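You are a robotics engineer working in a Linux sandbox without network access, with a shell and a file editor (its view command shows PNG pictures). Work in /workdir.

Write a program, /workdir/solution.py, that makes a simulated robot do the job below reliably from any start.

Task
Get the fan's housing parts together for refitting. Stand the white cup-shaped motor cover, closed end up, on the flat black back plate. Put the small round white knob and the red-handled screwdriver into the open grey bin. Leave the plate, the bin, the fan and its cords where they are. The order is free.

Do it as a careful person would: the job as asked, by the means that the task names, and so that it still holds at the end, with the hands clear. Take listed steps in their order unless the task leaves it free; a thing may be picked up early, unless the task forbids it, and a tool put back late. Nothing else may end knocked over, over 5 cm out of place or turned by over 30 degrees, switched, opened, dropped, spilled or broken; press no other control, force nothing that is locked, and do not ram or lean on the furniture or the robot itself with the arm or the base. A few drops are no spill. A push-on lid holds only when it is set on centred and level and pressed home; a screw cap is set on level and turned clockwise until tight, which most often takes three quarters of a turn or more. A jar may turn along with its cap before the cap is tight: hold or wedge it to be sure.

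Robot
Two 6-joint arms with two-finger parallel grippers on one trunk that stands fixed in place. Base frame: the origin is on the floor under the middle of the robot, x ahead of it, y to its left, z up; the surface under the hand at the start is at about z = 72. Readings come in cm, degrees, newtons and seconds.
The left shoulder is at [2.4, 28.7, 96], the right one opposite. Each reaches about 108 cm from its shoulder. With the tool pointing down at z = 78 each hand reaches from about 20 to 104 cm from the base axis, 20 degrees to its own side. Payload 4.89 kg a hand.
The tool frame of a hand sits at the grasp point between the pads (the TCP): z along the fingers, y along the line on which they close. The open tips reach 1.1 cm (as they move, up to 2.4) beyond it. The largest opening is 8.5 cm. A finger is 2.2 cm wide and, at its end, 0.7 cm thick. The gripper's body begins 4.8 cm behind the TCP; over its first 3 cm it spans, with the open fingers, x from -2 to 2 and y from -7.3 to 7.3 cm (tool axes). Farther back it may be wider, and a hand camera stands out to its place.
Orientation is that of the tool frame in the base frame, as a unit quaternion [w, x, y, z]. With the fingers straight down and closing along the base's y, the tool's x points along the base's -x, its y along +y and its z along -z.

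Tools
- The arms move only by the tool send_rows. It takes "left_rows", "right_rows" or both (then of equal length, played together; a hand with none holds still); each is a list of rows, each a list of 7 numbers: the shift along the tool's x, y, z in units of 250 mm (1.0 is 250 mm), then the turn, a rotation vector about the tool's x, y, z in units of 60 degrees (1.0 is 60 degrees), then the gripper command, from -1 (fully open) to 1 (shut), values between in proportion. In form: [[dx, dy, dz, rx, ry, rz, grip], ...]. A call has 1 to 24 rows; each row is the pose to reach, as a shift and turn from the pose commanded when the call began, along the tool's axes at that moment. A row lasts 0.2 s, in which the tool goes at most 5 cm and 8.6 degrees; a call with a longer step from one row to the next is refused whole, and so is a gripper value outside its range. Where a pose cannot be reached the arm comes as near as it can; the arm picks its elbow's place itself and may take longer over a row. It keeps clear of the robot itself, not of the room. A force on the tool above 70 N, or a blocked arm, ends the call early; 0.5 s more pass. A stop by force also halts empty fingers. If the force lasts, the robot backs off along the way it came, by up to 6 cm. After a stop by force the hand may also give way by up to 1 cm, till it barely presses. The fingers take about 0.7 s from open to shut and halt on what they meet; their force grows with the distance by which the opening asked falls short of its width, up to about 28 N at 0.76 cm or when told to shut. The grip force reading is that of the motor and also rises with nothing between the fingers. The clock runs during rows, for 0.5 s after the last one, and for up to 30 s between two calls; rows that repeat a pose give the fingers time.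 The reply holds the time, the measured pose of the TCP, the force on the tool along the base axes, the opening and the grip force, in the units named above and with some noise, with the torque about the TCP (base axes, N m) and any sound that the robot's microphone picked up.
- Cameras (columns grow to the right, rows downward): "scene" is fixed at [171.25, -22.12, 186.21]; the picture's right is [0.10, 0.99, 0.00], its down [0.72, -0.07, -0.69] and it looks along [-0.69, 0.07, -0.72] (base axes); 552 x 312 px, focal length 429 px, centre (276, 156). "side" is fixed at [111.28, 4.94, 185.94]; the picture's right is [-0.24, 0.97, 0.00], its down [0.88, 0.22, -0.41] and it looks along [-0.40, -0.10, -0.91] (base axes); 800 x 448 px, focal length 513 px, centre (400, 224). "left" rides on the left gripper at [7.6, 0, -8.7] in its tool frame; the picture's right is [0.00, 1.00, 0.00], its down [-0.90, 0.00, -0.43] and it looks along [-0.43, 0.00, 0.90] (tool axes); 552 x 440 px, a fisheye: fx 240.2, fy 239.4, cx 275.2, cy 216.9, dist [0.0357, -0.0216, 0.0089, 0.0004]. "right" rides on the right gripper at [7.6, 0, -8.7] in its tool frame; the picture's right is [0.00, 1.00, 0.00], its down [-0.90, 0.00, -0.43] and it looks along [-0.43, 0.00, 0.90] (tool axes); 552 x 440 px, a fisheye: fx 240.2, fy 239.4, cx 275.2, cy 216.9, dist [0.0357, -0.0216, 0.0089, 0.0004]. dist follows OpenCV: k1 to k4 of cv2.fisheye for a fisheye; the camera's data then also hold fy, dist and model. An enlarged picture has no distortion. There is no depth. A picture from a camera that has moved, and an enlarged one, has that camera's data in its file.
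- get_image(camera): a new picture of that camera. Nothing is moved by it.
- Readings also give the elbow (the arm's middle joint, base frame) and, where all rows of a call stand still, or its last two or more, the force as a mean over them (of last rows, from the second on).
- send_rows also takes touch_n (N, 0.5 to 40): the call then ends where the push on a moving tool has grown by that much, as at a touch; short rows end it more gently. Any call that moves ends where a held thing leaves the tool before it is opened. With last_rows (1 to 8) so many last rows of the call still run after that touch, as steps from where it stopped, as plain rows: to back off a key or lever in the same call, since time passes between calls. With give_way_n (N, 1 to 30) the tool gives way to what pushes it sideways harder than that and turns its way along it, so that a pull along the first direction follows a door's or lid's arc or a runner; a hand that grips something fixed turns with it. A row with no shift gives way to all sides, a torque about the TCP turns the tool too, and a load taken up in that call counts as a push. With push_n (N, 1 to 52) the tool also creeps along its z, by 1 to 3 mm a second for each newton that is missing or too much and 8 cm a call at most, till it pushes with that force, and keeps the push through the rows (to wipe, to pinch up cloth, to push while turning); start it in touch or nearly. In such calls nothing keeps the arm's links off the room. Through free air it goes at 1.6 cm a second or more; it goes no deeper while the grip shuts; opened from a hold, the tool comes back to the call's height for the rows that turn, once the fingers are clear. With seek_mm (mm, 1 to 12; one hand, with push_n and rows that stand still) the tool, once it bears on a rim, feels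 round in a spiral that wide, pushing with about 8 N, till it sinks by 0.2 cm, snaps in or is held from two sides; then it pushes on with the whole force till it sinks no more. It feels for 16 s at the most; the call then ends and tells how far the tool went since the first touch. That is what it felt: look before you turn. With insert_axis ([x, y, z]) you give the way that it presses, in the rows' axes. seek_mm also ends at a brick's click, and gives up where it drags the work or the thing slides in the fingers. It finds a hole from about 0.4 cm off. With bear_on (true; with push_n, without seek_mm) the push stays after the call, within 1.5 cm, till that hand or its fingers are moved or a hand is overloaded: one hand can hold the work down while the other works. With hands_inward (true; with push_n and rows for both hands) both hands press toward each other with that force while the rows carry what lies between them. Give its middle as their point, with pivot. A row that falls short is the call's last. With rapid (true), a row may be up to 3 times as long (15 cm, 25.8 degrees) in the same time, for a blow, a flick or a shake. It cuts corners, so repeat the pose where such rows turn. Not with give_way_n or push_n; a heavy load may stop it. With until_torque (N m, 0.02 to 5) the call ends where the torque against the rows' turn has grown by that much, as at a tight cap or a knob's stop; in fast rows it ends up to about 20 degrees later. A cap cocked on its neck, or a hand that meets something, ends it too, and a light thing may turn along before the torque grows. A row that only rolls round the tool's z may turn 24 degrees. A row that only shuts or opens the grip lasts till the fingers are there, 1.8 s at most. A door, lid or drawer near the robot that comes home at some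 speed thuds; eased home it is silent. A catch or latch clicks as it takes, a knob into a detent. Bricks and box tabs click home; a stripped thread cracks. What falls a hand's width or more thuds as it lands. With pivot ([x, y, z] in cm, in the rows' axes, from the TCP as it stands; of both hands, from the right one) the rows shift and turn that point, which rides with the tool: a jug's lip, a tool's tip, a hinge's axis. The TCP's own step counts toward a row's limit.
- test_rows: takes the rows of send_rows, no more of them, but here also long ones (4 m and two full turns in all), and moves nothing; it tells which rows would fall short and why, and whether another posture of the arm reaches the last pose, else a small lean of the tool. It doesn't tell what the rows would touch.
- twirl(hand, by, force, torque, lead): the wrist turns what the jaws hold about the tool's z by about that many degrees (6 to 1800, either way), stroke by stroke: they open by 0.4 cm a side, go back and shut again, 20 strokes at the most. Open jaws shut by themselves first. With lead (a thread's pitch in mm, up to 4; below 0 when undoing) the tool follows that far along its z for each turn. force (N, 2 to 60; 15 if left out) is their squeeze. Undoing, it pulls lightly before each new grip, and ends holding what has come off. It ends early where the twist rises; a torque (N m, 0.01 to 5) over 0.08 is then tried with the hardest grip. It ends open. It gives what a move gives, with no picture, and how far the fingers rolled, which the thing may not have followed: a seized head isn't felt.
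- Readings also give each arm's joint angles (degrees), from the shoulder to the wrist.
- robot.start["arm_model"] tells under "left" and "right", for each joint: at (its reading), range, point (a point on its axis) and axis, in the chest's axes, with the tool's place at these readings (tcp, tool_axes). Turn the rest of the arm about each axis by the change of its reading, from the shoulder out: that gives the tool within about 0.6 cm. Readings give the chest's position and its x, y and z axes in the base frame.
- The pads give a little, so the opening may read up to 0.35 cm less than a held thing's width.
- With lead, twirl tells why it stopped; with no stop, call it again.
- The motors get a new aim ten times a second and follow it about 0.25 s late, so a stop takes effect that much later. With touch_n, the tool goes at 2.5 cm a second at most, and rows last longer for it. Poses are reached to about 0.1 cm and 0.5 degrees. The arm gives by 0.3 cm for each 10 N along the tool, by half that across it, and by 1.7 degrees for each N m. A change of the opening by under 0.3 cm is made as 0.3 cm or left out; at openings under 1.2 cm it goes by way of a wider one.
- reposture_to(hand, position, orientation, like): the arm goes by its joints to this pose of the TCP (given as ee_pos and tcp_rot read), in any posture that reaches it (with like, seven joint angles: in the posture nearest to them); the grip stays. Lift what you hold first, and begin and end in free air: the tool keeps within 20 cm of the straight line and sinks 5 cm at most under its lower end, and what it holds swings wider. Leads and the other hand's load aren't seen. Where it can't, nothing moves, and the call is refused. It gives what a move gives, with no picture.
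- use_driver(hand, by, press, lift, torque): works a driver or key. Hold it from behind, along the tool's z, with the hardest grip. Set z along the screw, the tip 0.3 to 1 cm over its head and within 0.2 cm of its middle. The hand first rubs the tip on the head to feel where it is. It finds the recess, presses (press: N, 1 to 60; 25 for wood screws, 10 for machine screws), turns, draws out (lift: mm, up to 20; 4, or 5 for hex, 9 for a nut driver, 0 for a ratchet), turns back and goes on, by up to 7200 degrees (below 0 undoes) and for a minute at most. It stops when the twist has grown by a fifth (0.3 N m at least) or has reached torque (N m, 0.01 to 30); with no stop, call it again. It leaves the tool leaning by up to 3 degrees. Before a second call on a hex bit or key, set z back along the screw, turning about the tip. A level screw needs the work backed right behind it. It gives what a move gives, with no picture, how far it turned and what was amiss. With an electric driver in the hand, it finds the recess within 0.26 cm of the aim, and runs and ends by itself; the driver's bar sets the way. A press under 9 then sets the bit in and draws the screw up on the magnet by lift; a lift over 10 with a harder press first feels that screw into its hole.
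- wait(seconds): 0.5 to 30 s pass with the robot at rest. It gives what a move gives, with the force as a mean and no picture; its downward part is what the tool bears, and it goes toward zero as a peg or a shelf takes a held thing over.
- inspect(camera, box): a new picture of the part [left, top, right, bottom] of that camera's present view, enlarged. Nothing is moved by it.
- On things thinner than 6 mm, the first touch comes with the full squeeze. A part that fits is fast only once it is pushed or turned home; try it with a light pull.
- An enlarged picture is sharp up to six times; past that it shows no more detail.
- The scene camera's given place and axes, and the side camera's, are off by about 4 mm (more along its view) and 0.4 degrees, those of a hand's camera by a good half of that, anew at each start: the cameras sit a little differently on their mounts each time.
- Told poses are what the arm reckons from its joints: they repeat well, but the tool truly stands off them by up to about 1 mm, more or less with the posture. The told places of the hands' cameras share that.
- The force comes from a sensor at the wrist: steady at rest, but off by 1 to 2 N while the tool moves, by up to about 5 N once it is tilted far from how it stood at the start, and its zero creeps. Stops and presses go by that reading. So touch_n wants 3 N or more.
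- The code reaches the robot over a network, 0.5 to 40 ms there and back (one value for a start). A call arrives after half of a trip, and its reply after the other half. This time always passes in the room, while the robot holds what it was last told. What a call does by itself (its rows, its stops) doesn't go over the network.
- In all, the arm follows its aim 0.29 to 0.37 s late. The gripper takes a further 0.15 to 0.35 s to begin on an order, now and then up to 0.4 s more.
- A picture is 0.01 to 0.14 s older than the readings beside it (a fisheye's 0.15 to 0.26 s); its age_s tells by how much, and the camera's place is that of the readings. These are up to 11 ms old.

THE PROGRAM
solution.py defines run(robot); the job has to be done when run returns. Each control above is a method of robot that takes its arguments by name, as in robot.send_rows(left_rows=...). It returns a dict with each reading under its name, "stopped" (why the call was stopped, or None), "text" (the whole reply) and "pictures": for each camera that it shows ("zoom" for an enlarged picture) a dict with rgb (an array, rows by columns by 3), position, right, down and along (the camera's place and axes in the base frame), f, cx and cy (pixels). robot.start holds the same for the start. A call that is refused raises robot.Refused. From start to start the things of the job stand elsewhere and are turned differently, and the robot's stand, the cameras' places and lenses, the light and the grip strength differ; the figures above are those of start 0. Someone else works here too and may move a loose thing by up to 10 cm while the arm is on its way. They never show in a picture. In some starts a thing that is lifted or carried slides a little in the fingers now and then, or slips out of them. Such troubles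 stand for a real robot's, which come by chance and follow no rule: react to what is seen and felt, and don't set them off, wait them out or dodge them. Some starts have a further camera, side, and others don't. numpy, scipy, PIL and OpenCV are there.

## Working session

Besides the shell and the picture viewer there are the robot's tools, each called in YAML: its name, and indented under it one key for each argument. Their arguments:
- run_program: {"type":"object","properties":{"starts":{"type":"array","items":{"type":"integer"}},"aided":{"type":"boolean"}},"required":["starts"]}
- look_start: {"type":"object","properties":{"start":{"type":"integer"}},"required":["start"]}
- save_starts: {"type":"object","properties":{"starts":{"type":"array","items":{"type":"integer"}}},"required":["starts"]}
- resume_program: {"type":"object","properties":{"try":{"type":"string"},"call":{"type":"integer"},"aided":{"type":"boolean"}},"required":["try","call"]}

Start 0 reads:
time: 0.0
left_ee_pos: [57.64, 14.0, 110.49]
left_tcp_rot: [-0.001, 0.001, 1.0, -0.001]
left_contact_force: [0.0, 0.0, 0.0]
left_torque: [0.0, 0.0, 0.0]
left_gripper_width: 8.52
left_gripper_force: 0.0
left_joint angles: [15.2, 11.0, 0.0, 83.5, 94.4, 89.9, 15.1]
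left_elbow: [13.61, 39.2, 137.69]
right_ee_pos: [50.66, -38.19, 110.58]
right_tcp_rot: [0.0, -0.001, 1.0, -0.001]
right_contact_force: [0.0, 0.0, 0.0]
right_torque: [0.0, 0.0, 0.0]
right_gripper_width: 8.52
right_gripper_force: 0.0
right_joint angles: [-12.4, -8.5, 0.0, 103.3, 94.8, 90.1, -12.6]
right_elbow: [0.01, -40.01, 138.0]
chest position: [0.01, 0.0, 95.99]
chest axes: [[1.0, -0.0002, 0.0], [0.0002, 1.0, 0.0], [0.0, 0.0, 1.0]]
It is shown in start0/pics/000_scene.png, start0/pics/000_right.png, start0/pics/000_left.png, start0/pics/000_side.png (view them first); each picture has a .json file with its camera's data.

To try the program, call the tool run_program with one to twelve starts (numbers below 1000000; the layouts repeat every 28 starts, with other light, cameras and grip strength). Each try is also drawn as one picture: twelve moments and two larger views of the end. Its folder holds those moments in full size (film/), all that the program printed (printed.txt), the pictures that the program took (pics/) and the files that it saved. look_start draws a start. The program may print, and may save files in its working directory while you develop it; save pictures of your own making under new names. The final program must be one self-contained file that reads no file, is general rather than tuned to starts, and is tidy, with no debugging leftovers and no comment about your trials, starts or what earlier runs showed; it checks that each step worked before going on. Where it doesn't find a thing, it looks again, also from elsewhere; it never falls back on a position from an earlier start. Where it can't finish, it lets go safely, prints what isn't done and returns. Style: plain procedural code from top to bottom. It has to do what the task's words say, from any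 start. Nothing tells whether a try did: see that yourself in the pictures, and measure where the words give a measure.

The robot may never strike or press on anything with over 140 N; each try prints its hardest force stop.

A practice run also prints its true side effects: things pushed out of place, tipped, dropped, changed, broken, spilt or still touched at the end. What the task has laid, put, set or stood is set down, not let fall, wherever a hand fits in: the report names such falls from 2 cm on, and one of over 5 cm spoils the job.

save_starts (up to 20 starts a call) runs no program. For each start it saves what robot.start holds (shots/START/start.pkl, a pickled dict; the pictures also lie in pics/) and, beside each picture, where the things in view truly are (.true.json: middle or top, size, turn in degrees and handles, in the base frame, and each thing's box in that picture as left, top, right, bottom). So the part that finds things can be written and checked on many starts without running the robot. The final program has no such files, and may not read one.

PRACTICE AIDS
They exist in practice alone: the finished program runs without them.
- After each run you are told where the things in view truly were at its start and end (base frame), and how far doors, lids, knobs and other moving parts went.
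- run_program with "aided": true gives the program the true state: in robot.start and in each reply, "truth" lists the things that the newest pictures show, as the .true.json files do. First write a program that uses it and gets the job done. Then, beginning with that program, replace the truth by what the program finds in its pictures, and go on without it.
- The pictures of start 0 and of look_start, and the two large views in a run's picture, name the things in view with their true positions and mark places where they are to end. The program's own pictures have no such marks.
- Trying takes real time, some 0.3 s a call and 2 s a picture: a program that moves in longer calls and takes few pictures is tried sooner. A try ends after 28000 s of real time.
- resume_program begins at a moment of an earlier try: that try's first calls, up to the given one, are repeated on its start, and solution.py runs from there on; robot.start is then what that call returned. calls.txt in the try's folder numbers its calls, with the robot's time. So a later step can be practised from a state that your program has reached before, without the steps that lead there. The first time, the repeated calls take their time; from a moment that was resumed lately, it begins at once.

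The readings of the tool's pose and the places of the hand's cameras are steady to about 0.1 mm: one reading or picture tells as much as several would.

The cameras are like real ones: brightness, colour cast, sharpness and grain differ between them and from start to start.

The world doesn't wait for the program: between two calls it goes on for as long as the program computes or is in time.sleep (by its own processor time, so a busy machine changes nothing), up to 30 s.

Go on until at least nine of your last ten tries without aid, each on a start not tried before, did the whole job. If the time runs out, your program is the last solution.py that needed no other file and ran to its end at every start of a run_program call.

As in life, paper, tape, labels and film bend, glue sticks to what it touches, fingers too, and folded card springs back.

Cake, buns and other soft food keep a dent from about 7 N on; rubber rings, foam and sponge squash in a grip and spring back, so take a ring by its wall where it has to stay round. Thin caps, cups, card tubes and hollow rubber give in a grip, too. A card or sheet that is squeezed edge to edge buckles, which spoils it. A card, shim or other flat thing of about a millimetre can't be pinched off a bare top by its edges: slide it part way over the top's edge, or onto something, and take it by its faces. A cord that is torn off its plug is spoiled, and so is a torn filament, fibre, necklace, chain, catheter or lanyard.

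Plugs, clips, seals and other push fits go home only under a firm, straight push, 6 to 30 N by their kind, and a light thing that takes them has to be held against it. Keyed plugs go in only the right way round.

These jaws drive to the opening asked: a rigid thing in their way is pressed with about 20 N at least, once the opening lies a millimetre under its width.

```bash
cd /workdir; ls -laR . | head -50; cat start0/pics/*.json; nproc; free -g; python3 -V; pip list 2>/dev/null
```

```text
.:
total 16
drwxr-xr-x  4 agent agent 4096 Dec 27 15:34 .
drwxr-xr-x 22 root  root  4096 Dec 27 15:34 ..
drwxr-xr-x  2 agent agent 4096 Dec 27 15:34 pics
drwxr-xr-x  3 agent agent 4096 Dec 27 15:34 start0

./pics:
total 8
drwxr-xr-x 2 agent agent 4096 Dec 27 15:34 .
drwxr-xr-x 4 agent agent 4096 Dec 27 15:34 ..

./start0:
total 12
drwxr-xr-x 3 agent agent 4096 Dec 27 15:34 .
drwxr-xr-x 4 agent agent 4096 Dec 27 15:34 ..
drwxr-xr-x 2 agent agent 4096 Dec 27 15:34 pics

./start0/pics:
total 1508
drwxr-xr-x 2 agent agent   4096 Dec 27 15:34 .
drwxr-xr-x 3 agent agent   4096 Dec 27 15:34 ..
-rw-r--r-- 1 agent agent    271 Jan  1  1970 000_left.json
-rw-r--r-- 1 agent agent 296795 Jan  1  1970 000_left.png
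-rw-r--r-- 1 agent agent    271 Jan  1  1970 000_right.json
-rw-r--r-- 1 agent agent 338016 Jan  1  1970 000_right.png
-rw-r--r-- 1 agent agent    197 Jan  1  1970 000_scene.json
-rw-r--r-- 1 agent agent 269543 Jan  1  1970 000_scene.png
-rw-r--r-- 1 agent agent    194 Jan  1  1970 000_side.json
-rw-r--r-- 1 agent agent 609025 Jan  1  1970 000_side.png
{"position": [49.99, 14.03, 119.23], "right": [0.0021, 1.0, -0.0029], "down": [0.9031, -0.0006, 0.4293], "along": [0.4293, -0.0036, -0.9031], "f": 240.2, "cx": 275.2, "cy": 216.9, "fy": 239.4, "dist": [0.0357, -0.0216, 0.0089, 0.0004], "model": "fisheye", "age_s": 0.179}{"position": [43.05, -38.12, 119.28], "right": [-0.0011, 1.0, -0.0027], "down": [0.9023, 0.0022, 0.4309], "along": [0.4309, -0.002, -0.9023], "f": 240.2, "cx": 275.2, "cy": 216.9, "fy": 239.4, "dist": [0.0357, -0.0216, 0.0089, 0.0004], "model": "fisheye", "age_s": 0.211}{"position": [171.25, -22.12, 186.21], "right": [0.1004, 0.9949, 0.0], "down": [0.7191, -0.0726, -0.6911], "along": [-0.6876, 0.0694, -0.7228], "f": 428.6, "cx": 276.0, "cy": 156.0, "age_s": 0.107}{"position": [111.28, 4.94, 185.94], "right": [-0.2374, 0.9714, 0.0], "down": [0.8839, 0.216, -0.4148], "along": [-0.403, -0.0985, -0.9099], "f": 513.2, "cx": 400.0, "cy": 224.0, "age_s": 0.094}2
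               total        used        free      shared  buff/cache   available
Mem:               3           0           3           0           0           3
Swap:              0           0           0
Python 3.13.15
```

View /workdir/start0/pics/000_scene.png

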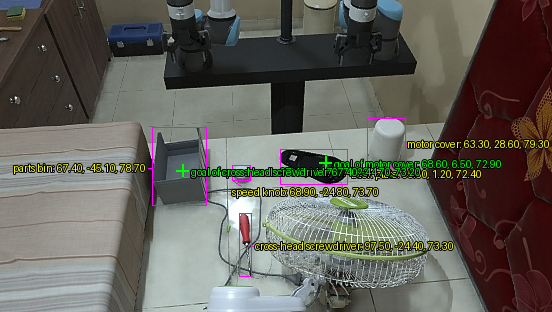

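View /workdir/start0/pics/000_side.png

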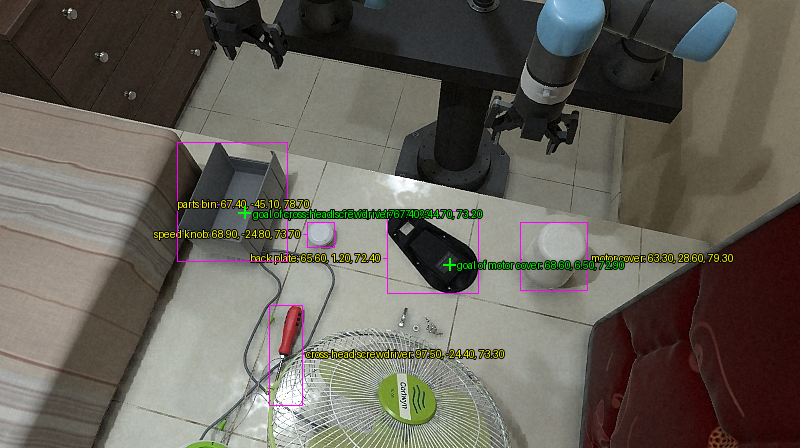

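View /workdir/start0/pics/000_left.png

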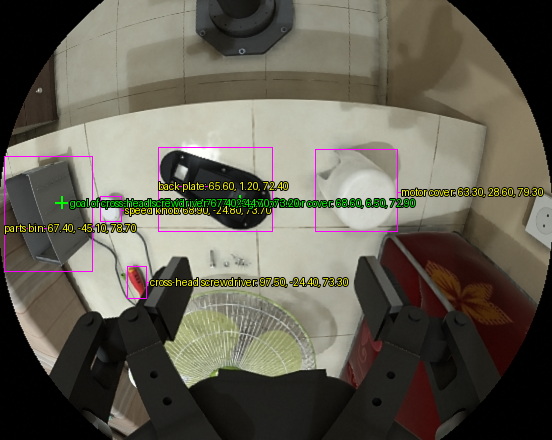

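View /workdir/start0/pics/000_right.png

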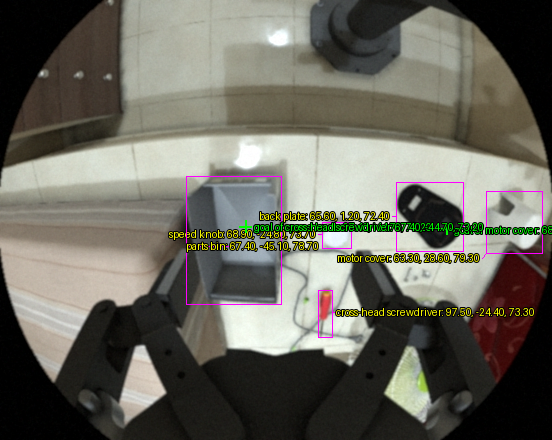

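save_starts:
  starts: [0,1,2,3,4,5,6,7,8,9,10,11,12,13,14,15,16,17,18,19]

```text
shots/0: start.pkl, pics/000_scene.true.json, pics/000_right.true.json, pics/000_left.true.json, pics/000_side.true.json
shots/1: start.pkl, pics/000_scene.true.json, pics/000_right.true.json, pics/000_left.true.json, pics/000_side.true.json
shots/2: start.pkl, pics/000_scene.true.json, pics/000_right.true.json, pics/000_left.true.json, pics/000_side.true.json
shots/3: start.pkl, pics/000_scene.true.json, pics/000_right.true.json, pics/000_left.true.json, pics/000_side.true.json
shots/4: start.pkl, pics/000_scene.true.json, pics/000_right.true.json, pics/000_left.true.json, pics/000_side.true.json
shots/5: start.pkl, pics/000_scene.true.json, pics/000_right.true.json, pics/000_left.true.json, pics/000_side.true.json
shots/6: start.pkl, pics/000_scene.true.json, pics/000_right.true.json, pics/000_left.true.json, pics/000_side.true.json
shots/7: start.pkl, pics/000_scene.true.json, pics/000_right.true.json, pics/000_left.true.json, pics/000_side.true.json
shots/8: start.pkl, pics/000_scene.true.json, pics/000_right.true.json, pics/000_left.true.json, pics/000_side.true.json
shots/9: start.pkl, pics/000_scene.true.json, pics/000_right.true.json, pics/000_left.true.json, pics/000_side.true.json
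shots/10: start.pkl, pics/000_scene.true.json, pics/000_right.true.json, pics/000_left.true.json, pics/000_side.true.json
shots/11: start.pkl, pics/000_scene.true.json, pics/000_right.true.json, pics/000_left.true.json, pics/000_side.true.json
shots/12: start.pkl, pics/000_scene.true.json, pics/000_right.true.json, pics/000_left.true.json, pics/000_side.true.json
shots/13: start.pkl, pics/000_scene.true.json, pics/000_right.true.json, pics/000_left.true.json, pics/000_side.true.json
shots/14: start.pkl, pics/000_scene.true.json, pics/000_right.true.json, pics/000_left.true.json, pics/000_side.true.json
shots/15: start.pkl, pics/000_scene.true.json, pics/000_right.true.json, pics/000_left.true.json, pics/000_side.true.json
shots/16: start.pkl, pics/000_scene.true.json, pics/000_right.true.json, pics/000_left.true.json, pics/000_side.true.json
shots/17: start.pkl, pics/000_scene.true.json, pics/000_right.true.json, pics/000_left.true.json, pics/000_side.true.json
shots/18: start.pkl, pics/000_scene.true.json, pics/000_right.true.json, pics/000_left.true.json, pics/000_side.true.json
shots/19: start.pkl, pics/000_scene.true.json, pics/000_right.true.json, pics/000_left.true.json, pics/000_side.true.json
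```

```bash
cd /workdir; ls shots/0 shots/0/pics; cat shots/0/pics/000_scene.true.json; echo; python3 -c "
import pickle
d=pickle.load(open('shots/0/start.pkl','rb'))
for k,v in d.items():
    if k=='pictures':
        for c,p in v.items(): print(c,{a:(b if a!='rgb' else b.shape) for a,b in p.items()})
    else: print(k,repr(v))
"; python3 -c "
import cv2,numpy,scipy,PIL;print(cv2.__version__,numpy.__version__,scipy.__version__,PIL.__version__)"; python3 -c "import matplotlib"; python3 -c "import sklearn"; python3 -c "import torch"; which gcc g++ cc
```

```text
shots/0:
pics
start.pkl

shots/0/pics:
000_left.json
000_left.png
000_left.true.json
000_right.json
000_right.png
000_right.true.json
000_scene.json
000_scene.png
000_scene.true.json
000_side.json
000_side.png
000_side.true.json
{"time_s": 0.0, "things": [{"name": "motor cover", "centre": [63.3, 28.6, 79.3], "size": [11.8, 11.5, 14.6], "yaw": -35.0, "tilt": 0, "foot_top_z": [72.0, 86.5], "box": [367, 118, 405, 166]}, {"name": "back plate", "centre": [65.6, 1.2, 72.4], "size": [13.4, 25.5, 0.9], "yaw": 150.0, "tilt": 0, "foot_top_z": [72.0, 72.9], "box": [280, 149, 347, 184]}, {"name": "speed knob", "centre": [68.9, -24.8, 73.7], "size": [6.2, 6.2, 3.5], "yaw": -43.0, "tilt": 0, "foot_top_z": [72.0, 75.5], "handles": [[68.9, -24.8, 74.8]], "box": [232, 165, 250, 180]}, {"name": "parts bin", "centre": [67.4, -45.1, 78.7], "size": [15.0, 23.5, 12.5], "yaw": -89.0, "tilt": 4, "foot_top_z": [72.0, 85.4], "handles": [[56.0, -45.4, 78.9]], "box": [152, 127, 206, 205]}, {"name": "cross-head screwdriver", "centre": [97.5, -24.4, 73.3], "size": [3.1, 3.1, 21.8], "yaw": 93.0, "tilt": 93, "foot_top_z": [71.2, 75.4], "box": [239, 213, 251, 276]}]}
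stopped None
text 'time: 0.0\nleft_ee_pos: [57.64, 14.0, 110.49]\nleft_tcp_rot: [-0.001, 0.001, 1.0, -0.001]\nleft_contact_force: [0.0, 0.0, 0.0]\nleft_torque: [0.0, 0.0, 0.0]\nleft_gripper_width: 8.52\nleft_gripper_force: 0.0\nleft_joint angles: [15.2, 11.0, 0.0, 83.5, 94.4, 89.9, 15.1]\nleft_elbow: [13.61, 39.2, 137.69]\nright_ee_pos: [50.66, -38.19, 110.58]\nright_tcp_rot: [0.0, -0.001, 1.0, -0.001]\nright_contact_force: [0.0, 0.0, 0.0]\nright_torque: [0.0, 0.0, 0.0]\nright_gripper_width: 8.52\nright_gripper_force: 0.0\nright_joint angles: [-12.4, -8.5, 0.0, 103.3, 94.8, 90.1, -12.6]\nright_elbow: [0.01, -40.01, 138.0]\nchest position: [0.01, 0.0, 95.99]\nchest axes: [[1.0, -0.0002, 0.0], [0.0002, 1.0, 0.0], [0.0, 0.0, 1.0]]'
time 0.0
left_ee_pos [57.64, 14.0, 110.49]
left_tcp_rot [-0.001, 0.001, 1.0, -0.001]
left_contact_force [0.0, 0.0, 0.0]
left_torque [0.0, 0.0, 0.0]
left_gripper_width 8.52
left_gripper_force 0.0
left_joint angles [15.2, 11.0, 0.0, 83.5, 94.4, 89.9, 15.1]
left_elbow [13.61, 39.2, 137.69]
right_ee_pos [50.66, -38.19, 110.58]
right_tcp_rot [0.0, -0.001, 1.0, -0.001]
right_contact_force [0.0, 0.0, 0.0]
right_torque [0.0, 0.0, 0.0]
right_gripper_width 8.52
right_gripper_force 0.0
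right_joint angles [-12.4, -8.5, 0.0, 103.3, 94.8, 90.1, -12.6]
right_elbow [0.01, -40.01, 138.0]
chest position [0.01, 0.0, 95.99]
chest axes [[1.0, -0.0002, 0.0], [0.0002, 1.0, 0.0], [0.0, 0.0, 1.0]]
scene {'position': array([171.25, -22.12, 186.21]), 'right': array([0.1004, 0.9949, 0.    ]), 'down': array([ 0.7191, -0.0726, -0.6911]), 'along': array([-0.6876,  0.0694, -0.7228]), 'f': 428.6, 'cx': 276.0, 'cy': 156.0, 'age_s': 0.107, 'rgb': (312, 552, 3)}
right {'position': array([ 43.05, -38.12, 119.28]), 'right': array([-0.0011,  1.    , -0.0027]), 'down': array([0.9023, 0.0022, 0.4309]), 'along': array([ 0.4309, -0.002 , -0.9023]), 'f': 240.2, 'cx': 275.2, 'cy': 216.9, 'fy': 239.4, 'dist': array([ 0.0357, -0.0216,  0.0089,  0.0004]), 'model': 'fisheye', 'age_s': 0.211, 'rgb': (440, 552, 3)}
left {'position': array([ 49.99,  14.03, 119.23]), 'right': array([ 0.0021,  1.    , -0.0029]), 'down': array([ 9.031e-01, -6.000e-04,  4.293e-01]), 'along': array([ 0.4293, -0.0036, -0.9031]), 'f': 240.2, 'cx': 275.2, 'cy': 216.9, 'fy': 239.4, 'dist': array([ 0.0357, -0.0216,  0.0089,  0.0004]), 'model': 'fisheye', 'age_s': 0.179, 'rgb': (440, 552, 3)}
side {'position': array([111.28,   4.94, 185.94]), 'right': array([-0.2374,  0.9714,  0.    ]), 'down': array([ 0.8839,  0.216 , -0.4148]), 'along': array([-0.403 , -0.0985, -0.9099]), 'f': 513.2, 'cx': 400.0, 'cy': 224.0, 'age_s': 0.094, 'rgb': (448, 800, 3)}
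arm_model {'left': {'at': [15.2, 10.98, 0.0, 83.45, 94.4, 89.86, 15.13], 'range': [[-170.0, 170.0], [-95.0, 112.0], [0.0, 0.0], [2.0, 164.0], [-66.0, 273.0], [-170.0, 170.0], [-175.0, 175.0]], 'point': [[6.0, 42.0, 0.0], [2.38, 28.68, 0.0], [2.38, 28.68, 0.0], [13.63, 39.2, 41.72], [51.34, 28.96, 38.69], [48.01, 16.7, 38.69], [57.65, 14.06, 28.69]], 'axis': [[0.0, 0.0, -1.0], [0.2622, 0.965, 0.0], [0.0, 0.0, 0.0], [0.2622, 0.965, 0.0], [-0.2622, -0.965, 0.0], [0.965, -0.2622, -0.0005], [0.0012, 0.0022, 1.0]], 'slides': [False, False, False, False, False, False, False], 'tcp': [57.64, 14.02, 14.48], 'tool_axes': [[-1.0, 0.0012, 0.0012], [0.0012, 1.0, -0.0022], [-0.0012, -0.0022, -1.0]]}, 'right': {'at': [-12.45, -8.52, 0.0, 103.3, 94.83, 90.1, -12.55], 'range': [[-170.0, 170.0], [-95.0, 112.0], [0.0, 0.0], [2.0, 164.0], [-66.0, 273.0], [-170.0, 170.0], [-175.0, 175.0]], 'point': [[6.0, -42.0, 0.0], [8.97, -28.52, 0.0], [8.97, -28.52, 0.0], [0.0, -39.96, 42.03], [38.15, -48.38, 38.77], [40.88, -35.98, 38.77], [50.65, -38.15, 28.78]], 'axis': [[0.0, 0.0, 1.0], [0.2156, 0.9765, 0.0], [0.0, 0.0, 0.0], [0.2156, 0.9765, 0.0], [-0.2156, -0.9765, 0.0], [-0.9765, 0.2156, -0.001], [0.0006, -0.002, -1.0]], 'slides': [False, False, False, False, False, False, False], 'tcp': [50.66, -38.18, 14.57], 'tool_axes': [[-1.0, -0.0019, -0.0006], [-0.0019, 1.0, -0.002], [0.0006, -0.002, -1.0]]}}
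4.12.0 2.3.5 1.16.1 12.3.0Traceback (most recent call last):
  File "<string>", line 1, in <module>
    import matplotlib
ModuleNotFoundError: No module named 'matplotlib'
Traceback (most recent call last):
  File "<string>", line 1, in <module>
    import sklearn
ModuleNotFoundError: No module named 'sklearn'
Traceback (most recent call last):
  File "<string>", line 1, in <module>
    import torch
ModuleNotFoundError: No module named 'torch'
which: no gcc in (/usr/local/sbin:/usr/local/bin:/usr/sbin:/usr/bin:/sbin:/bin)
which: no g++ in (/usr/local/sbin:/usr/local/bin:/usr/sbin:/usr/bin:/sbin:/bin)
which: no cc in (/usr/local/sbin:/usr/local/bin:/usr/sbin:/usr/bin:/sbin:/bin)
```

save_starts:
  starts: [20,21,22,23,24,25,26,27]

```text
shots/20: start.pkl, pics/000_scene.true.json, pics/000_right.true.json, pics/000_left.true.json, pics/000_side.true.json
shots/21: start.pkl, pics/000_scene.true.json, pics/000_right.true.json, pics/000_left.true.json, pics/000_side.true.json
shots/22: start.pkl, pics/000_scene.true.json, pics/000_right.true.json, pics/000_left.true.json, pics/000_side.true.json
shots/23: start.pkl, pics/000_scene.true.json, pics/000_right.true.json, pics/000_left.true.json, pics/000_side.true.json
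shots/24: start.pkl, pics/000_scene.true.json, pics/000_right.true.json, pics/000_left.true.json, pics/000_side.true.json
shots/25: start.pkl, pics/000_scene.true.json, pics/000_right.true.json, pics/000_left.true.json, pics/000_side.true.json
shots/26: start.pkl, pics/000_scene.true.json, pics/000_right.true.json, pics/000_left.true.json, pics/000_side.true.json
shots/27: start.pkl, pics/000_scene.true.json, pics/000_right.true.json, pics/000_left.true.json, pics/000_side.true.json
```

```bash
cd /workdir; mkdir -p dev; cat > dev/list.py <<'E'
import json,pickle,glob
for s in range(28):
    T={}
    for f in glob.glob(f'shots/{s}/pics/*.true.json'):
        for t in json.load(open(f))['things']: T[t['name']]=t
    d=pickle.load(open(f'shots/{s}/start.pkl','rb'))
    print(s,d['left_ee_pos'],d['right_ee_pos'],d['chest position'],list(d['pictures']),d['pictures']['scene']['position'],d['pictures']['scene']['f'])
    for n,t in sorted(T.items()): print('    ',n,t['centre'],t['size'],t['yaw'],t['tilt'],t['foot_top_z'],t.get('handles'))
E
python3 dev/list.py
```

```text
0 [57.64, 14.0, 110.49] [50.66, -38.19, 110.58] [0.01, 0.0, 95.99] ['scene', 'right', 'left', 'side'] [171.25 -22.12 186.21] 428.6
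     back plate [65.6, 1.2, 72.4] [13.4, 25.5, 0.9] 150.0 0 [72.0, 72.9] None
     cross-head screwdriver [97.5, -24.4, 73.3] [3.1, 3.1, 21.8] 93.0 93 [71.2, 75.4] None
     motor cover [63.3, 28.6, 79.3] [11.8, 11.5, 14.6] -35.0 0 [72.0, 86.5] None
     parts bin [67.4, -45.1, 78.7] [15.0, 23.5, 12.5] -89.0 4 [72.0, 85.4] [[56.0, -45.4, 78.9]]
     speed knob [68.9, -24.8, 73.7] [6.2, 6.2, 3.5] -43.0 0 [72.0, 75.5] [[68.9, -24.8, 74.8]]
1 [53.73, 15.99, 113.4] [48.0, -28.98, 115.18] [0.0, 0.0, 96.0] ['scene', 'right', 'left', 'side'] [ 81.26 -54.1  171.42] 272.4
     back plate [53.3, 8.0, 72.4] [13.4, 25.5, 0.9] -71.0 0 [72.0, 72.9] None
     cross-head screwdriver [92.5, -19.4, 73.3] [3.1, 3.1, 21.8] 93.0 93 [71.2, 75.4] None
     motor cover [63.6, 34.6, 79.3] [11.8, 11.5, 14.6] 5.0 0 [72.0, 86.5] None
     parts bin [62.4, -40.1, 78.7] [15.0, 23.5, 12.5] -89.0 4 [72.0, 85.4] [[51.0, -40.4, 78.9]]
     speed knob [59.4, -18.8, 73.7] [6.2, 6.2, 3.5] -111.0 0 [72.0, 75.5] [[59.4, -18.8, 74.8]]
2 [49.38, 26.56, 112.46] [58.47, -16.69, 112.94] [0.01, -0.01, 96.0] ['scene', 'right', 'left', 'side'] [143.92 -11.62 162.78] 303.6
     back plate [65.4, 14.7, 72.4] [13.4, 25.5, 0.9] -154.0 0 [72.0, 72.9] None
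     cross-head screwdriver [102.5, -9.4, 73.3] [3.1, 3.1, 21.8] 93.0 93 [71.2, 75.4] None
     motor cover [64.0, 55.9, 79.3] [11.8, 11.5, 14.6] -116.0 0 [72.0, 86.5] None
     parts bin [72.4, -30.1, 78.7] [15.0, 23.5, 12.5] -89.0 4 [72.0, 85.4] [[61.0, -30.4, 78.9]]
     speed knob [60.3, -7.7, 73.7] [6.2, 6.2, 3.5] -143.0 0 [72.0, 75.5] [[60.3, -7.7, 74.8]]
3 [57.36, 15.49, 106.83] [59.47, -29.63, 106.17] [-0.0, -0.01, 95.99] ['scene', 'right', 'left', 'side'] [119.21   2.26 173.9 ] 315.6
     back plate [50.8, 5.6, 72.4] [13.4, 25.5, 0.9] 34.0 0 [72.0, 72.9] None
     cross-head screwdriver [87.5, -14.4, 73.3] [3.1, 3.1, 21.8] 93.0 93 [71.2, 75.4] NoneTraceback (most recent call last):
  File "/workdir/dev/list.py", line 8, in <module>
    for n,t in sorted(T.items()): print('    ',n,t['centre'],t['size'],t['yaw'],t['tilt'],t['foot_top_z'],t.get('handles'))
                                                             ~^^^^^^^^
KeyError: 'size'
```

```bash
cd /workdir; cat > dev/mont.py <<'E'
import pickle,numpy as np,cv2
for cam,n,cols in (('scene',12,3),('side',6,2),('left',9,3),('right',9,3)):
    ims=[]
    for s in range(28):
        d=pickle.load(open(f'shots/{s}/start.pkl','rb'))
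        im=d['pictures'][cam]['rgb'][...,::-1].copy()
        cv2.putText(im,str(s),(5,20),0,0.7,(0,255,255),2)
        ims.append(im)
    for k in range(0,28,n):
        g=ims[k:k+n]
        while len(g)%cols: g.append(g[0]*0)
        cv2.imwrite(f'dev/m_{cam}_{k//n}.png',np.vstack([np.hstack(g[i:i+cols]) for i in range(0,len(g),cols)]))
E
python3 dev/mont.py; ls dev
```

```text
list.py
m_left_0.png
m_left_1.png
m_left_2.png
m_left_3.png
m_right_0.png
m_right_1.png
m_right_2.png
m_right_3.png
m_scene_0.png
m_scene_1.png
m_scene_2.png
m_side_0.png
m_side_1.png
m_side_2.png
m_side_3.png
m_side_4.png
mont.py
```

```bash
cd /workdir; sed -i "s/for n,t in sorted(T.items()): print.*/for n,t in sorted(T.items()): print('    ',n,t.get('centre',t.get('top')),t.get('yaw'),t.get('tilt'),t.get('foot_top_z'), '' if 'size' in t else t)/" dev/list.py; python3 dev/list.py
```

```text
0 [57.64, 14.0, 110.49] [50.66, -38.19, 110.58] [0.01, 0.0, 95.99] ['scene', 'right', 'left', 'side'] [171.25 -22.12 186.21] 428.6
     back plate [65.6, 1.2, 72.4] 150.0 0 [72.0, 72.9] 
     cross-head screwdriver [97.5, -24.4, 73.3] 93.0 93 [71.2, 75.4] 
     motor cover [63.3, 28.6, 79.3] -35.0 0 [72.0, 86.5] 
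     parts bin [67.4, -45.1, 78.7] -89.0 4 [72.0, 85.4] 
     speed knob [68.9, -24.8, 73.7] -43.0 0 [72.0, 75.5] 
1 [53.73, 15.99, 113.4] [48.0, -28.98, 115.18] [0.0, 0.0, 96.0] ['scene', 'right', 'left', 'side'] [ 81.26 -54.1  171.42] 272.4
     back plate [53.3, 8.0, 72.4] -71.0 0 [72.0, 72.9] 
     cross-head screwdriver [92.5, -19.4, 73.3] 93.0 93 [71.2, 75.4] 
     motor cover [63.6, 34.6, 79.3] 5.0 0 [72.0, 86.5] 
     parts bin [62.4, -40.1, 78.7] -89.0 4 [72.0, 85.4] 
     speed knob [59.4, -18.8, 73.7] -111.0 0 [72.0, 75.5] 
2 [49.38, 26.56, 112.46] [58.47, -16.69, 112.94] [0.01, -0.01, 96.0] ['scene', 'right', 'left', 'side'] [143.92 -11.62 162.78] 303.6
     back plate [65.4, 14.7, 72.4] -154.0 0 [72.0, 72.9] 
     cross-head screwdriver [102.5, -9.4, 73.3] 93.0 93 [71.2, 75.4] 
     motor cover [64.0, 55.9, 79.3] -116.0 0 [72.0, 86.5] 
     parts bin [72.4, -30.1, 78.7] -89.0 4 [72.0, 85.4] 
     speed knob [60.3, -7.7, 73.7] -143.0 0 [72.0, 75.5] 
3 [57.36, 15.49, 106.83] [59.47, -29.63, 106.17] [-0.0, -0.01, 95.99] ['scene', 'right', 'left', 'side'] [119.21   2.26 173.9 ] 315.6
     back plate [50.8, 5.6, 72.4] 34.0 0 [72.0, 72.9] 
     cross-head screwdriver [87.5, -14.4, 73.3] 93.0 93 [71.2, 75.4] 
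     fan rotor [96.5, 12.8, 89.9] None None None {'name': 'fan rotor', 'centre': [96.5, 12.8, 89.9], 'moves': 'turns', 'axis': [0.6, -0.17, -0.78], 'pivot': [96.3, 12.9, 90.2], 'now': 0.0, 'shut_open': [0.0, 360.0], 'box': [170, 289, 346, 376]}
     front guard [94.3, 12.9, 93.0] 18.0 39 [71.3, 114.8] 
     mains cord [85.0, -17.8, 73.1] None None None {'name': 'mains cord', 'centre': [85.0, -17.8, 73.1], 'corners': [[111.6, -24.8, 83.0], [99.5, -4.1, 72.9], [66.2, -10.3, 72.3], [66.0, -27.2, 73.1]], 'top_z': 83.1, 'box': [87, 187, 200, 316]}
     motor cover [59.0, 43.3, 79.3] 30.0 0 [72.0, 86.5] 
     parts bin [57.4, -35.1, 78.7] -89.0 4 [72.0, 85.4] 
     pivot bolt [73.3, 8.9, 72.5] -93.0 94 [71.7, 73.3] 
     pivot nut [75.0, 12.1, 72.3] -70.0 0 [72.0, 72.6] 
     speed knob [53.6, -22.6, 73.7] -173.0 0 [72.0, 75.5] 
     swing cord toggle [81.1, -20.0, 72.5] -98.0 81 [71.4, 73.6] 
4 [58.42, 18.3, 107.18] [57.48, -38.08, 112.15] [-0.01, -0.01, 96.02] ['scene', 'right', 'left', 'side'] [103.16 -66.26 161.92] 291.2
     back plate [47.6, 6.2, 72.4] 96.0 0 [72.0, 72.9] 
     cross-head screwdriver [87.5, -24.4, 73.3] 93.0 93 [71.2, 75.4] 
     fan rotor [96.5, 2.8, 89.9] None None None {'name': 'fan rotor', 'centre': [96.5, 2.8, 89.9], 'moves': 'turns', 'axis': [0.6, -0.17, -0.78], 'pivot': [96.3, 2.9, 90.2], 'now': 0.0, 'shut_open': [0.0, 360.0], 'box': [134, 292, 289, 377]}
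     front guard [94.3, 2.9, 93.0] 18.0 39 [71.3, 114.8] 
     motor cover [51.8, 43.2, 79.3] -91.0 0 [72.0, 86.5] 
     parts bin [57.4, -45.1, 78.7] -89.0 4 [72.0, 85.4] 
     pivot bolt [73.3, -1.1, 72.5] -93.0 94 [71.7, 73.3] 
     speed knob [41.9, -27.6, 73.7] -21.0 0 [72.0, 75.5] 
5 [46.66, 8.26, 114.4] [46.81, -38.59, 114.6] [0.0, 0.01, 96.0] ['scene', 'right', 'left', 'side'] [111.91  12.69 174.13] 329.0
     back plate [50.9, -4.1, 72.4] -82.0 0 [72.0, 72.9] 
     cross-head screwdriver [87.5, -24.4, 73.3] 93.0 93 [71.2, 75.4] 
     motor cover [48.3, 18.6, 79.3] -12.0 0 [72.0, 86.5] 
     parts bin [57.4, -45.1, 78.7] -89.0 4 [72.0, 85.4] 
     speed knob [47.1, -30.9, 73.7] -155.0 0 [72.0, 75.5] 
6 [54.88, 11.55, 110.57] [53.26, -33.78, 116.57] [-0.02, -0.01, 96.01] ['scene', 'right', 'left', 'side'] [144.23 -14.9  155.51] 317.2
     back plate [64.6, 6.8, 72.4] 80.0 0 [72.0, 72.9] 
     cross-head screwdriver [97.5, -14.4, 73.3] 93.0 93 [71.2, 75.4] 
     motor cover [70.2, 28.7, 79.3] -59.0 0 [72.0, 86.5] 
     parts bin [67.4, -35.1, 78.7] -89.0 4 [72.0, 85.4] 
     speed knob [69.6, -22.5, 73.7] -80.0 0 [72.0, 75.5] 
7 [54.32, 13.76, 111.23] [61.0, -38.13, 115.7] [-0.01, 0.02, 96.01] ['scene', 'right', 'left', 'side'] [135.9   13.66 156.43] 318.0
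     back plate [50.9, 0.1, 72.4] -12.0 0 [72.0, 72.9] 
     cross-head screwdriver [92.5, -14.4, 73.3] 93.0 93 [71.2, 75.4] 
     motor cover [58.4, 40.1, 79.3] -149.0 0 [72.0, 86.5] 
     parts bin [62.4, -35.1, 78.7] -89.0 4 [72.0, 85.4] 
     speed knob [48.8, -21.7, 73.7] 147.0 0 [72.0, 75.5] 
8 [51.56, 21.99, 110.31] [57.87, -27.95, 112.31] [-0.02, -0.0, 96.01] ['scene', 'right', 'left', 'side'] [145.32 -24.11 148.85] 336.9
     back plate [52.8, 5.0, 72.4] 139.0 0 [72.0, 72.9] 
     cross-head screwdriver [92.5, -14.4, 73.3] 93.0 93 [71.2, 75.4] 
     motor cover [56.2, 51.9, 79.3] -66.0 0 [72.0, 86.5] 
     parts bin [62.4, -35.1, 78.7] -89.0 4 [72.0, 85.4] 
     speed knob [53.1, -16.3, 73.7] -153.0 0 [72.0, 75.5] 
9 [59.32, 18.68, 110.58] [47.68, -29.51, 115.82] [-0.01, -0.01, 95.99] ['scene', 'right', 'left', 'side'] [101.15 -73.12 201.13] 400.4
     back plate [49.4, 3.2, 72.4] 112.0 0 [72.0, 72.9] 
     cross-head screwdriver [87.5, -14.4, 73.3] 93.0 93 [71.2, 75.4] 
     fan rotor [96.5, 12.8, 89.9] None None None {'name': 'fan rotor', 'centre': [96.5, 12.8, 89.9], 'moves': 'turns', 'axis': [0.6, -0.17, -0.78], 'pivot': [96.3, 12.9, 90.2], 'now': 0.0, 'shut_open': [0.0, 360.0], 'box': [171, 273, 331, 368]}
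     front guard [94.3, 12.9, 93.0] 18.0 39 [71.3, 114.8] 
     motor cover [43.4, 39.9, 79.3] 6.0 0 [72.0, 86.5] 
     parts bin [57.4, -35.1, 78.7] -89.0 4 [72.0, 85.4] 
     pivot bolt [73.3, 8.9, 72.5] -93.0 94 [71.7, 73.3] 
     speed knob [41.6, -20.0, 73.7] 112.0 0 [72.0, 75.5] 
10 [59.07, 12.12, 106.62] [55.56, -38.81, 106.5] [-0.01, 0.01, 96.0] ['scene', 'right', 'left', 'side'] [104.23 -56.93 153.99] 298.8
     back plate [45.8, -4.2, 72.4] -163.0 0 [72.0, 72.9] 
     cross-head screwdriver [82.5, -19.4, 73.3] 93.0 93 [71.2, 75.4] 
     fan rotor [91.5, 7.8, 89.9] None None None {'name': 'fan rotor', 'centre': [91.5, 7.8, 89.9], 'moves': 'turns', 'axis': [0.6, -0.17, -0.78], 'pivot': [91.3, 7.9, 90.2], 'now': 0.0, 'shut_open': [0.0, 360.0], 'box': [169, 264, 346, 374]}
     front guard [89.3, 7.9, 93.0] 18.0 39 [71.3, 114.8] 
     mains cord [80.0, -22.8, 73.1] None None None {'name': 'mains cord', 'centre': [80.0, -22.8, 73.1], 'corners': [[106.6, -29.8, 83.0], [94.4, -9.1, 72.9], [61.2, -15.3, 72.3], [61.0, -32.2, 73.1]], 'top_z': 83.1, 'box': [79, 156, 162, 309]}
     motor cover [57.9, 33.3, 79.3] -67.0 0 [72.0, 86.5] 
     parts bin [52.4, -40.1, 78.7] -89.0 4 [72.0, 85.4] 
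     pivot bolt [68.3, 3.9, 72.5] -93.0 94 [71.7, 73.3] 
     pivot nut [70.0, 7.1, 72.3] -70.0 0 [72.0, 72.6] 
     speed knob [52.7, -25.1, 73.7] -107.0 0 [72.0, 75.5] 
     swing cord toggle [76.1, -25.0, 72.5] -98.0 81 [71.4, 73.6] 
11 [57.39, 22.79, 110.15] [55.18, -25.69, 106.67] [0.01, -0.0, 95.99] ['scene', 'right', 'left', 'side'] [ 91.42 -69.76 149.42] 354.4
     back plate [64.3, 18.9, 72.4] -14.0 0 [72.0, 72.9] 
     cross-head screwdriver [92.5, -9.4, 73.3] 93.0 93 [71.2, 75.4] 
     front guard [99.3, 17.9, 93.0] 18.0 39 [71.3, 114.8] 
     motor cover [53.8, 49.6, 79.3] -99.0 0 [72.0, 86.5] 
     parts bin [62.4, -30.1, 78.7] -89.0 4 [72.0, 85.4] 
     pivot bolt [78.3, 13.9, 72.5] -93.0 94 [71.7, 73.3] 
     speed knob [53.8, -4.5, 73.7] -16.0 0 [72.0, 75.5] 
12 [51.41, 22.38, 110.14] [55.11, -25.03, 108.42] [-0.0, 0.0, 96.0] ['scene', 'right', 'left', 'side'] [113.79  27.49 169.17] 319.1
     back plate [49.4, 8.5, 72.4] 166.0 0 [72.0, 72.9] 
     cross-head screwdriver [87.5, -9.4, 73.3] 93.0 93 [71.2, 75.4] 
     motor cover [48.6, 35.5, 79.3] -144.0 0 [72.0, 86.5] 
     parts bin [57.4, -30.1, 78.7] -89.0 4 [72.0, 85.4] 
     pivot bolt [73.3, 13.9, 72.5] -93.0 94 [71.7, 73.3] 
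     speed knob [47.1, -15.7, 73.7] -29.0 0 [72.0, 75.5] 
13 [58.15, 17.17, 105.9] [62.72, -35.2, 109.81] [-0.0, -0.0, 95.99] ['scene', 'right', 'left', 'side'] [118.81 -55.29 168.71] 270.6
     back plate [64.6, -12.7, 72.4] -92.0 0 [72.0, 72.9] 
     cross-head screwdriver [102.5, -24.4, 73.3] 93.0 93 [71.2, 75.4] 
     motor cover [68.6, 39.6, 79.3] -33.0 0 [72.0, 86.5] 
     parts bin [72.4, -45.1, 78.7] -89.0 4 [72.0, 85.4] 
     speed knob [67.8, -28.5, 73.7] -162.0 0 [72.0, 75.5] 
14 [54.64, 12.95, 106.97] [57.45, -39.66, 109.86] [0.0, 0.03, 95.98] ['scene', 'right', 'left', 'side'] [125.14 -41.15 164.44] 300.8
     back plate [59.9, 0.7, 72.4] 30.0 0 [72.0, 72.9] 
     cross-head screwdriver [97.5, -19.4, 73.3] 93.0 93 [71.2, 75.4] 
     motor cover [69.7, 32.1, 79.3] -38.0 0 [72.0, 86.5] 
     parts bin [67.4, -40.1, 78.7] -89.0 4 [72.0, 85.4] 
     speed knob [67.3, -25.2, 73.7] 152.0 0 [72.0, 75.5] 
15 [50.5, 24.36, 111.75] [58.14, -28.25, 111.17] [0.01, -0.01, 96.0] ['scene', 'right', 'left', 'side'] [131.43 -12.21 173.35] 296.7
     back plate [64.8, 14.7, 72.4] 159.0 0 [72.0, 72.9] 
     cross-head screwdriver [102.5, -9.4, 73.3] 93.0 93 [71.2, 75.4] 
     motor cover [58.4, 40.1, 79.3] -97.0 0 [72.0, 86.5] 
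     parts bin [72.4, -30.1, 78.7] -89.0 4 [72.0, 85.4] 
     speed knob [72.3, -14.7, 73.7] -140.0 0 [72.0, 75.5] 
16 [54.82, 11.75, 112.25] [65.02, -41.41, 110.37] [-0.01, 0.0, 96.0] ['scene', 'right', 'left', 'side'] [111.46   4.75 168.35] 295.5
     back plate [43.1, -0.9, 72.4] 3.0 0 [72.0, 72.9] 
     cross-head screwdriver [87.5, -19.4, 73.3] 93.0 93 [71.2, 75.4] 
     front guard [94.3, 7.9, 93.0] 18.0 39 [71.3, 114.8] 
     motor cover [61.0, 24.0, 79.3] -65.0 0 [72.0, 86.5] 
     parts bin [57.4, -40.1, 78.7] -89.0 4 [72.0, 85.4] 
     pivot bolt [73.3, 3.9, 72.5] -93.0 94 [71.7, 73.3] 
     pivot nut [75.0, 7.1, 72.3] -70.0 0 [72.0, 72.6] 
     speed knob [43.0, -20.9, 73.7] -3.0 0 [72.0, 75.5] 
     swing cord toggle [81.1, -25.0, 72.5] -98.0 81 [71.4, 73.6] 
17 [52.29, 20.18, 115.55] [51.33, -22.58, 107.98] [-0.0, -0.02, 95.99] ['scene', 'right', 'left', 'side'] [113.27 -10.38 174.47] 291.8
     back plate [50.8, 15.7, 72.4] 113.0 0 [72.0, 72.9] 
     cross-head screwdriver [87.5, -9.4, 73.3] 93.0 93 [71.2, 75.4] 
     motor cover [50.9, 53.9, 79.3] -74.0 0 [72.0, 86.5] 
     parts bin [57.4, -30.1, 78.7] -89.0 4 [72.0, 85.4] 
     speed knob [44.8, -15.3, 73.7] -135.0 0 [72.0, 75.5] 
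18 [55.91, 3.49, 109.31] [47.44, -39.23, 109.04] [-0.03, 0.01, 95.99] ['scene', 'right', 'left', 'side'] [137.71   1.   152.7 ] 348.4
     back plate [44.6, 0.8, 72.4] 10.0 0 [72.0, 72.9] 
     cross-head screwdriver [82.5, -24.4, 73.3] 93.0 93 [71.2, 75.4] 
     fan rotor [91.5, 2.8, 89.9] None None None {'name': 'fan rotor', 'centre': [91.5, 2.8, 89.9], 'moves': 'turns', 'axis': [0.6, -0.17, -0.78], 'pivot': [91.3, 2.9, 90.2], 'now': 0.0, 'shut_open': [0.0, 360.0], 'box': [185, 269, 358, 363]}
     front guard [89.3, 2.9, 93.0] 18.0 39 [71.3, 114.8] 
     motor cover [47.6, 33.7, 79.3] 37.0 0 [72.0, 86.5] 
     parts bin [52.4, -45.1, 78.7] -89.0 4 [72.0, 85.4] 
     pivot bolt [68.3, -1.1, 72.5] -93.0 94 [71.7, 73.3] 
     speed knob [41.4, -24.9, 73.7] -85.0 0 [72.0, 75.5] 
19 [54.39, 13.44, 110.21] [56.93, -45.28, 107.64] [0.0, -0.01, 96.01] ['scene', 'right', 'left', 'side'] [114.11 -14.18 168.68] 293.6
     back plate [47.4, -3.2, 72.4] 33.0 0 [72.0, 72.9] 
     cross-head screwdriver [87.5, -19.4, 73.3] 93.0 93 [71.2, 75.4] 
     front guard [94.3, 7.9, 93.0] 18.0 39 [71.3, 114.8] 
     motor cover [60.6, 19.6, 79.3] -84.0 0 [72.0, 86.5] 
     parts bin [57.4, -40.1, 78.7] -89.0 4 [72.0, 85.4] 
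     pivot bolt [73.3, 3.9, 72.5] -93.0 94 [71.7, 73.3] 
     speed knob [52.0, -26.6, 73.7] 155.0 0 [72.0, 75.5] 
20 [56.54, 18.54, 111.9] [54.5, -29.82, 108.57] [0.0, 0.0, 95.99] ['scene', 'right', 'left', 'side'] [130.83 -36.68 154.83] 290.8
     back plate [64.4, 10.7, 72.4] -65.0 0 [72.0, 72.9] 
     cross-head screwdriver [97.5, -14.4, 73.3] 93.0 93 [71.2, 75.4] 
     motor cover [61.2, 39.8, 79.3] -66.0 0 [72.0, 86.5] 
     parts bin [67.4, -35.1, 78.7] -89.0 4 [72.0, 85.4] 
     speed knob [51.7, -18.5, 73.7] 49.0 0 [72.0, 75.5] 
21 [66.44, 27.0, 107.68] [56.34, -23.05, 114.95] [-0.01, -0.01, 96.0] ['scene', 'right', 'left', 'side'] [101.53 -47.81 172.45] 301.7
     back plate [67.0, 22.3, 72.4] 25.0 0 [72.0, 72.9] 
     cross-head screwdriver [102.5, -9.4, 73.3] 93.0 93 [71.2, 75.4] 
     motor cover [75.0, 48.9, 79.3] -81.0 0 [72.0, 86.5] 
     parts bin [72.4, -30.1, 78.7] -89.0 4 [72.0, 85.4] 
     pivot bolt [88.3, 13.9, 72.5] -93.0 94 [71.7, 73.3] 
     speed knob [68.4, -11.9, 73.7] 130.0 0 [72.0, 75.5] 
22 [52.92, 18.53, 115.56] [51.55, -22.03, 111.5] [0.01, -0.0, 96.01] ['scene', 'right', 'left', 'side'] [ 78.84 -71.61 151.48] 361.5
     back plate [56.1, 7.1, 72.4] -100.0 0 [72.0, 72.9] 
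     cross-head screwdriver [92.5, -14.4, 73.3] 93.0 93 [71.2, 75.4] 
     motor cover [61.4, 38.3, 79.3] -45.0 0 [72.0, 86.5] 
     parts bin [62.4, -35.1, 78.7] -89.0 4 [72.0, 85.4] 
     speed knob [46.3, -9.3, 73.7] -53.0 0 [72.0, 75.5] 
23 [57.33, 25.48, 113.23] [57.58, -20.34, 114.12] [0.01, 0.0, 96.0] ['scene', 'right', 'left', 'side'] [163.72 -26.62 168.76] 428.6
     back plate [48.4, 5.1, 72.4] 58.0 0 [72.0, 72.9] 
     cross-head screwdriver [87.5, -9.4, 73.3] 93.0 93 [71.2, 75.4] 
     front guard [94.3, 17.9, 93.0] 18.0 39 [71.3, 114.8] 
     motor cover [58.9, 51.6, 79.3] -79.0 0 [72.0, 86.5] 
     parts bin [57.4, -30.1, 78.7] -89.0 4 [72.0, 85.4] 
     speed knob [47.1, -13.1, 73.7] 33.0 0 [72.0, 75.5] 
24 [55.0, 10.64, 111.36] [56.02, -40.41, 113.93] [-0.0, -0.01, 95.99] ['scene', 'right', 'left', 'side'] [138.18 -73.25 181.56] 419.8
     back plate [62.2, 4.6, 72.4] 2.0 0 [72.0, 72.9] 
     cross-head screwdriver [97.5, -19.4, 73.3] 93.0 93 [71.2, 75.4] 
     motor cover [65.6, 31.5, 79.3] -87.0 0 [72.0, 86.5] 
     parts bin [67.4, -40.1, 78.7] -89.0 4 [72.0, 85.4] 
     speed knob [56.3, -15.5, 73.7] -170.0 0 [72.0, 75.5] 
25 [46.59, 8.94, 114.4] [52.16, -41.49, 108.15] [0.01, 0.0, 95.99] ['scene', 'right', 'left', 'side'] [130.93 -62.91 138.36] 295.4
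     back plate [56.7, -3.7, 72.4] -11.0 0 [72.0, 72.9] 
     cross-head screwdriver [97.5, -24.4, 73.3] 93.0 93 [71.2, 75.4] 
     motor cover [70.8, 24.9, 79.3] -13.0 0 [72.0, 86.5] 
     parts bin [67.4, -45.1, 78.7] -89.0 4 [72.0, 85.4] 
     speed knob [52.6, -28.4, 73.7] 16.0 0 [72.0, 75.5] 
26 [64.79, 32.91, 108.59] [52.88, -18.42, 115.12] [-0.02, -0.01, 95.99] ['scene', 'right', 'left', 'side'] [ 76.57 -72.73 149.75] 348.4
     back plate [72.0, 11.0, 72.4] 0.0 0 [72.0, 72.9] 
     cross-head screwdriver [102.5, -9.4, 73.3] 93.0 93 [71.2, 75.4] 
     motor cover [72.5, 53.2, 79.3] -111.0 0 [72.0, 86.5] 
     parts bin [72.4, -30.1, 78.7] -89.0 4 [72.0, 85.4] 
     speed knob [68.6, -10.4, 73.7] 153.0 0 [72.0, 75.5] 
27 [54.74, 22.81, 113.94] [50.98, -23.17, 111.55] [-0.0, -0.01, 95.99] ['scene', 'right', 'left', 'side'] [ 83.68 -59.34 181.3 ] 269.6
     back plate [65.4, 17.2, 72.4] 33.0 0 [72.0, 72.9] 
     cross-head screwdriver [102.5, -19.4, 73.3] 93.0 93 [71.2, 75.4] 
     motor cover [58.4, 46.2, 79.3] -3.0 0 [72.0, 86.5] 
     parts bin [72.4, -40.1, 78.7] -89.0 4 [72.0, 85.4] 
     speed knob [58.7, -26.7, 73.7] 76.0 0 [72.0, 75.5] 
```

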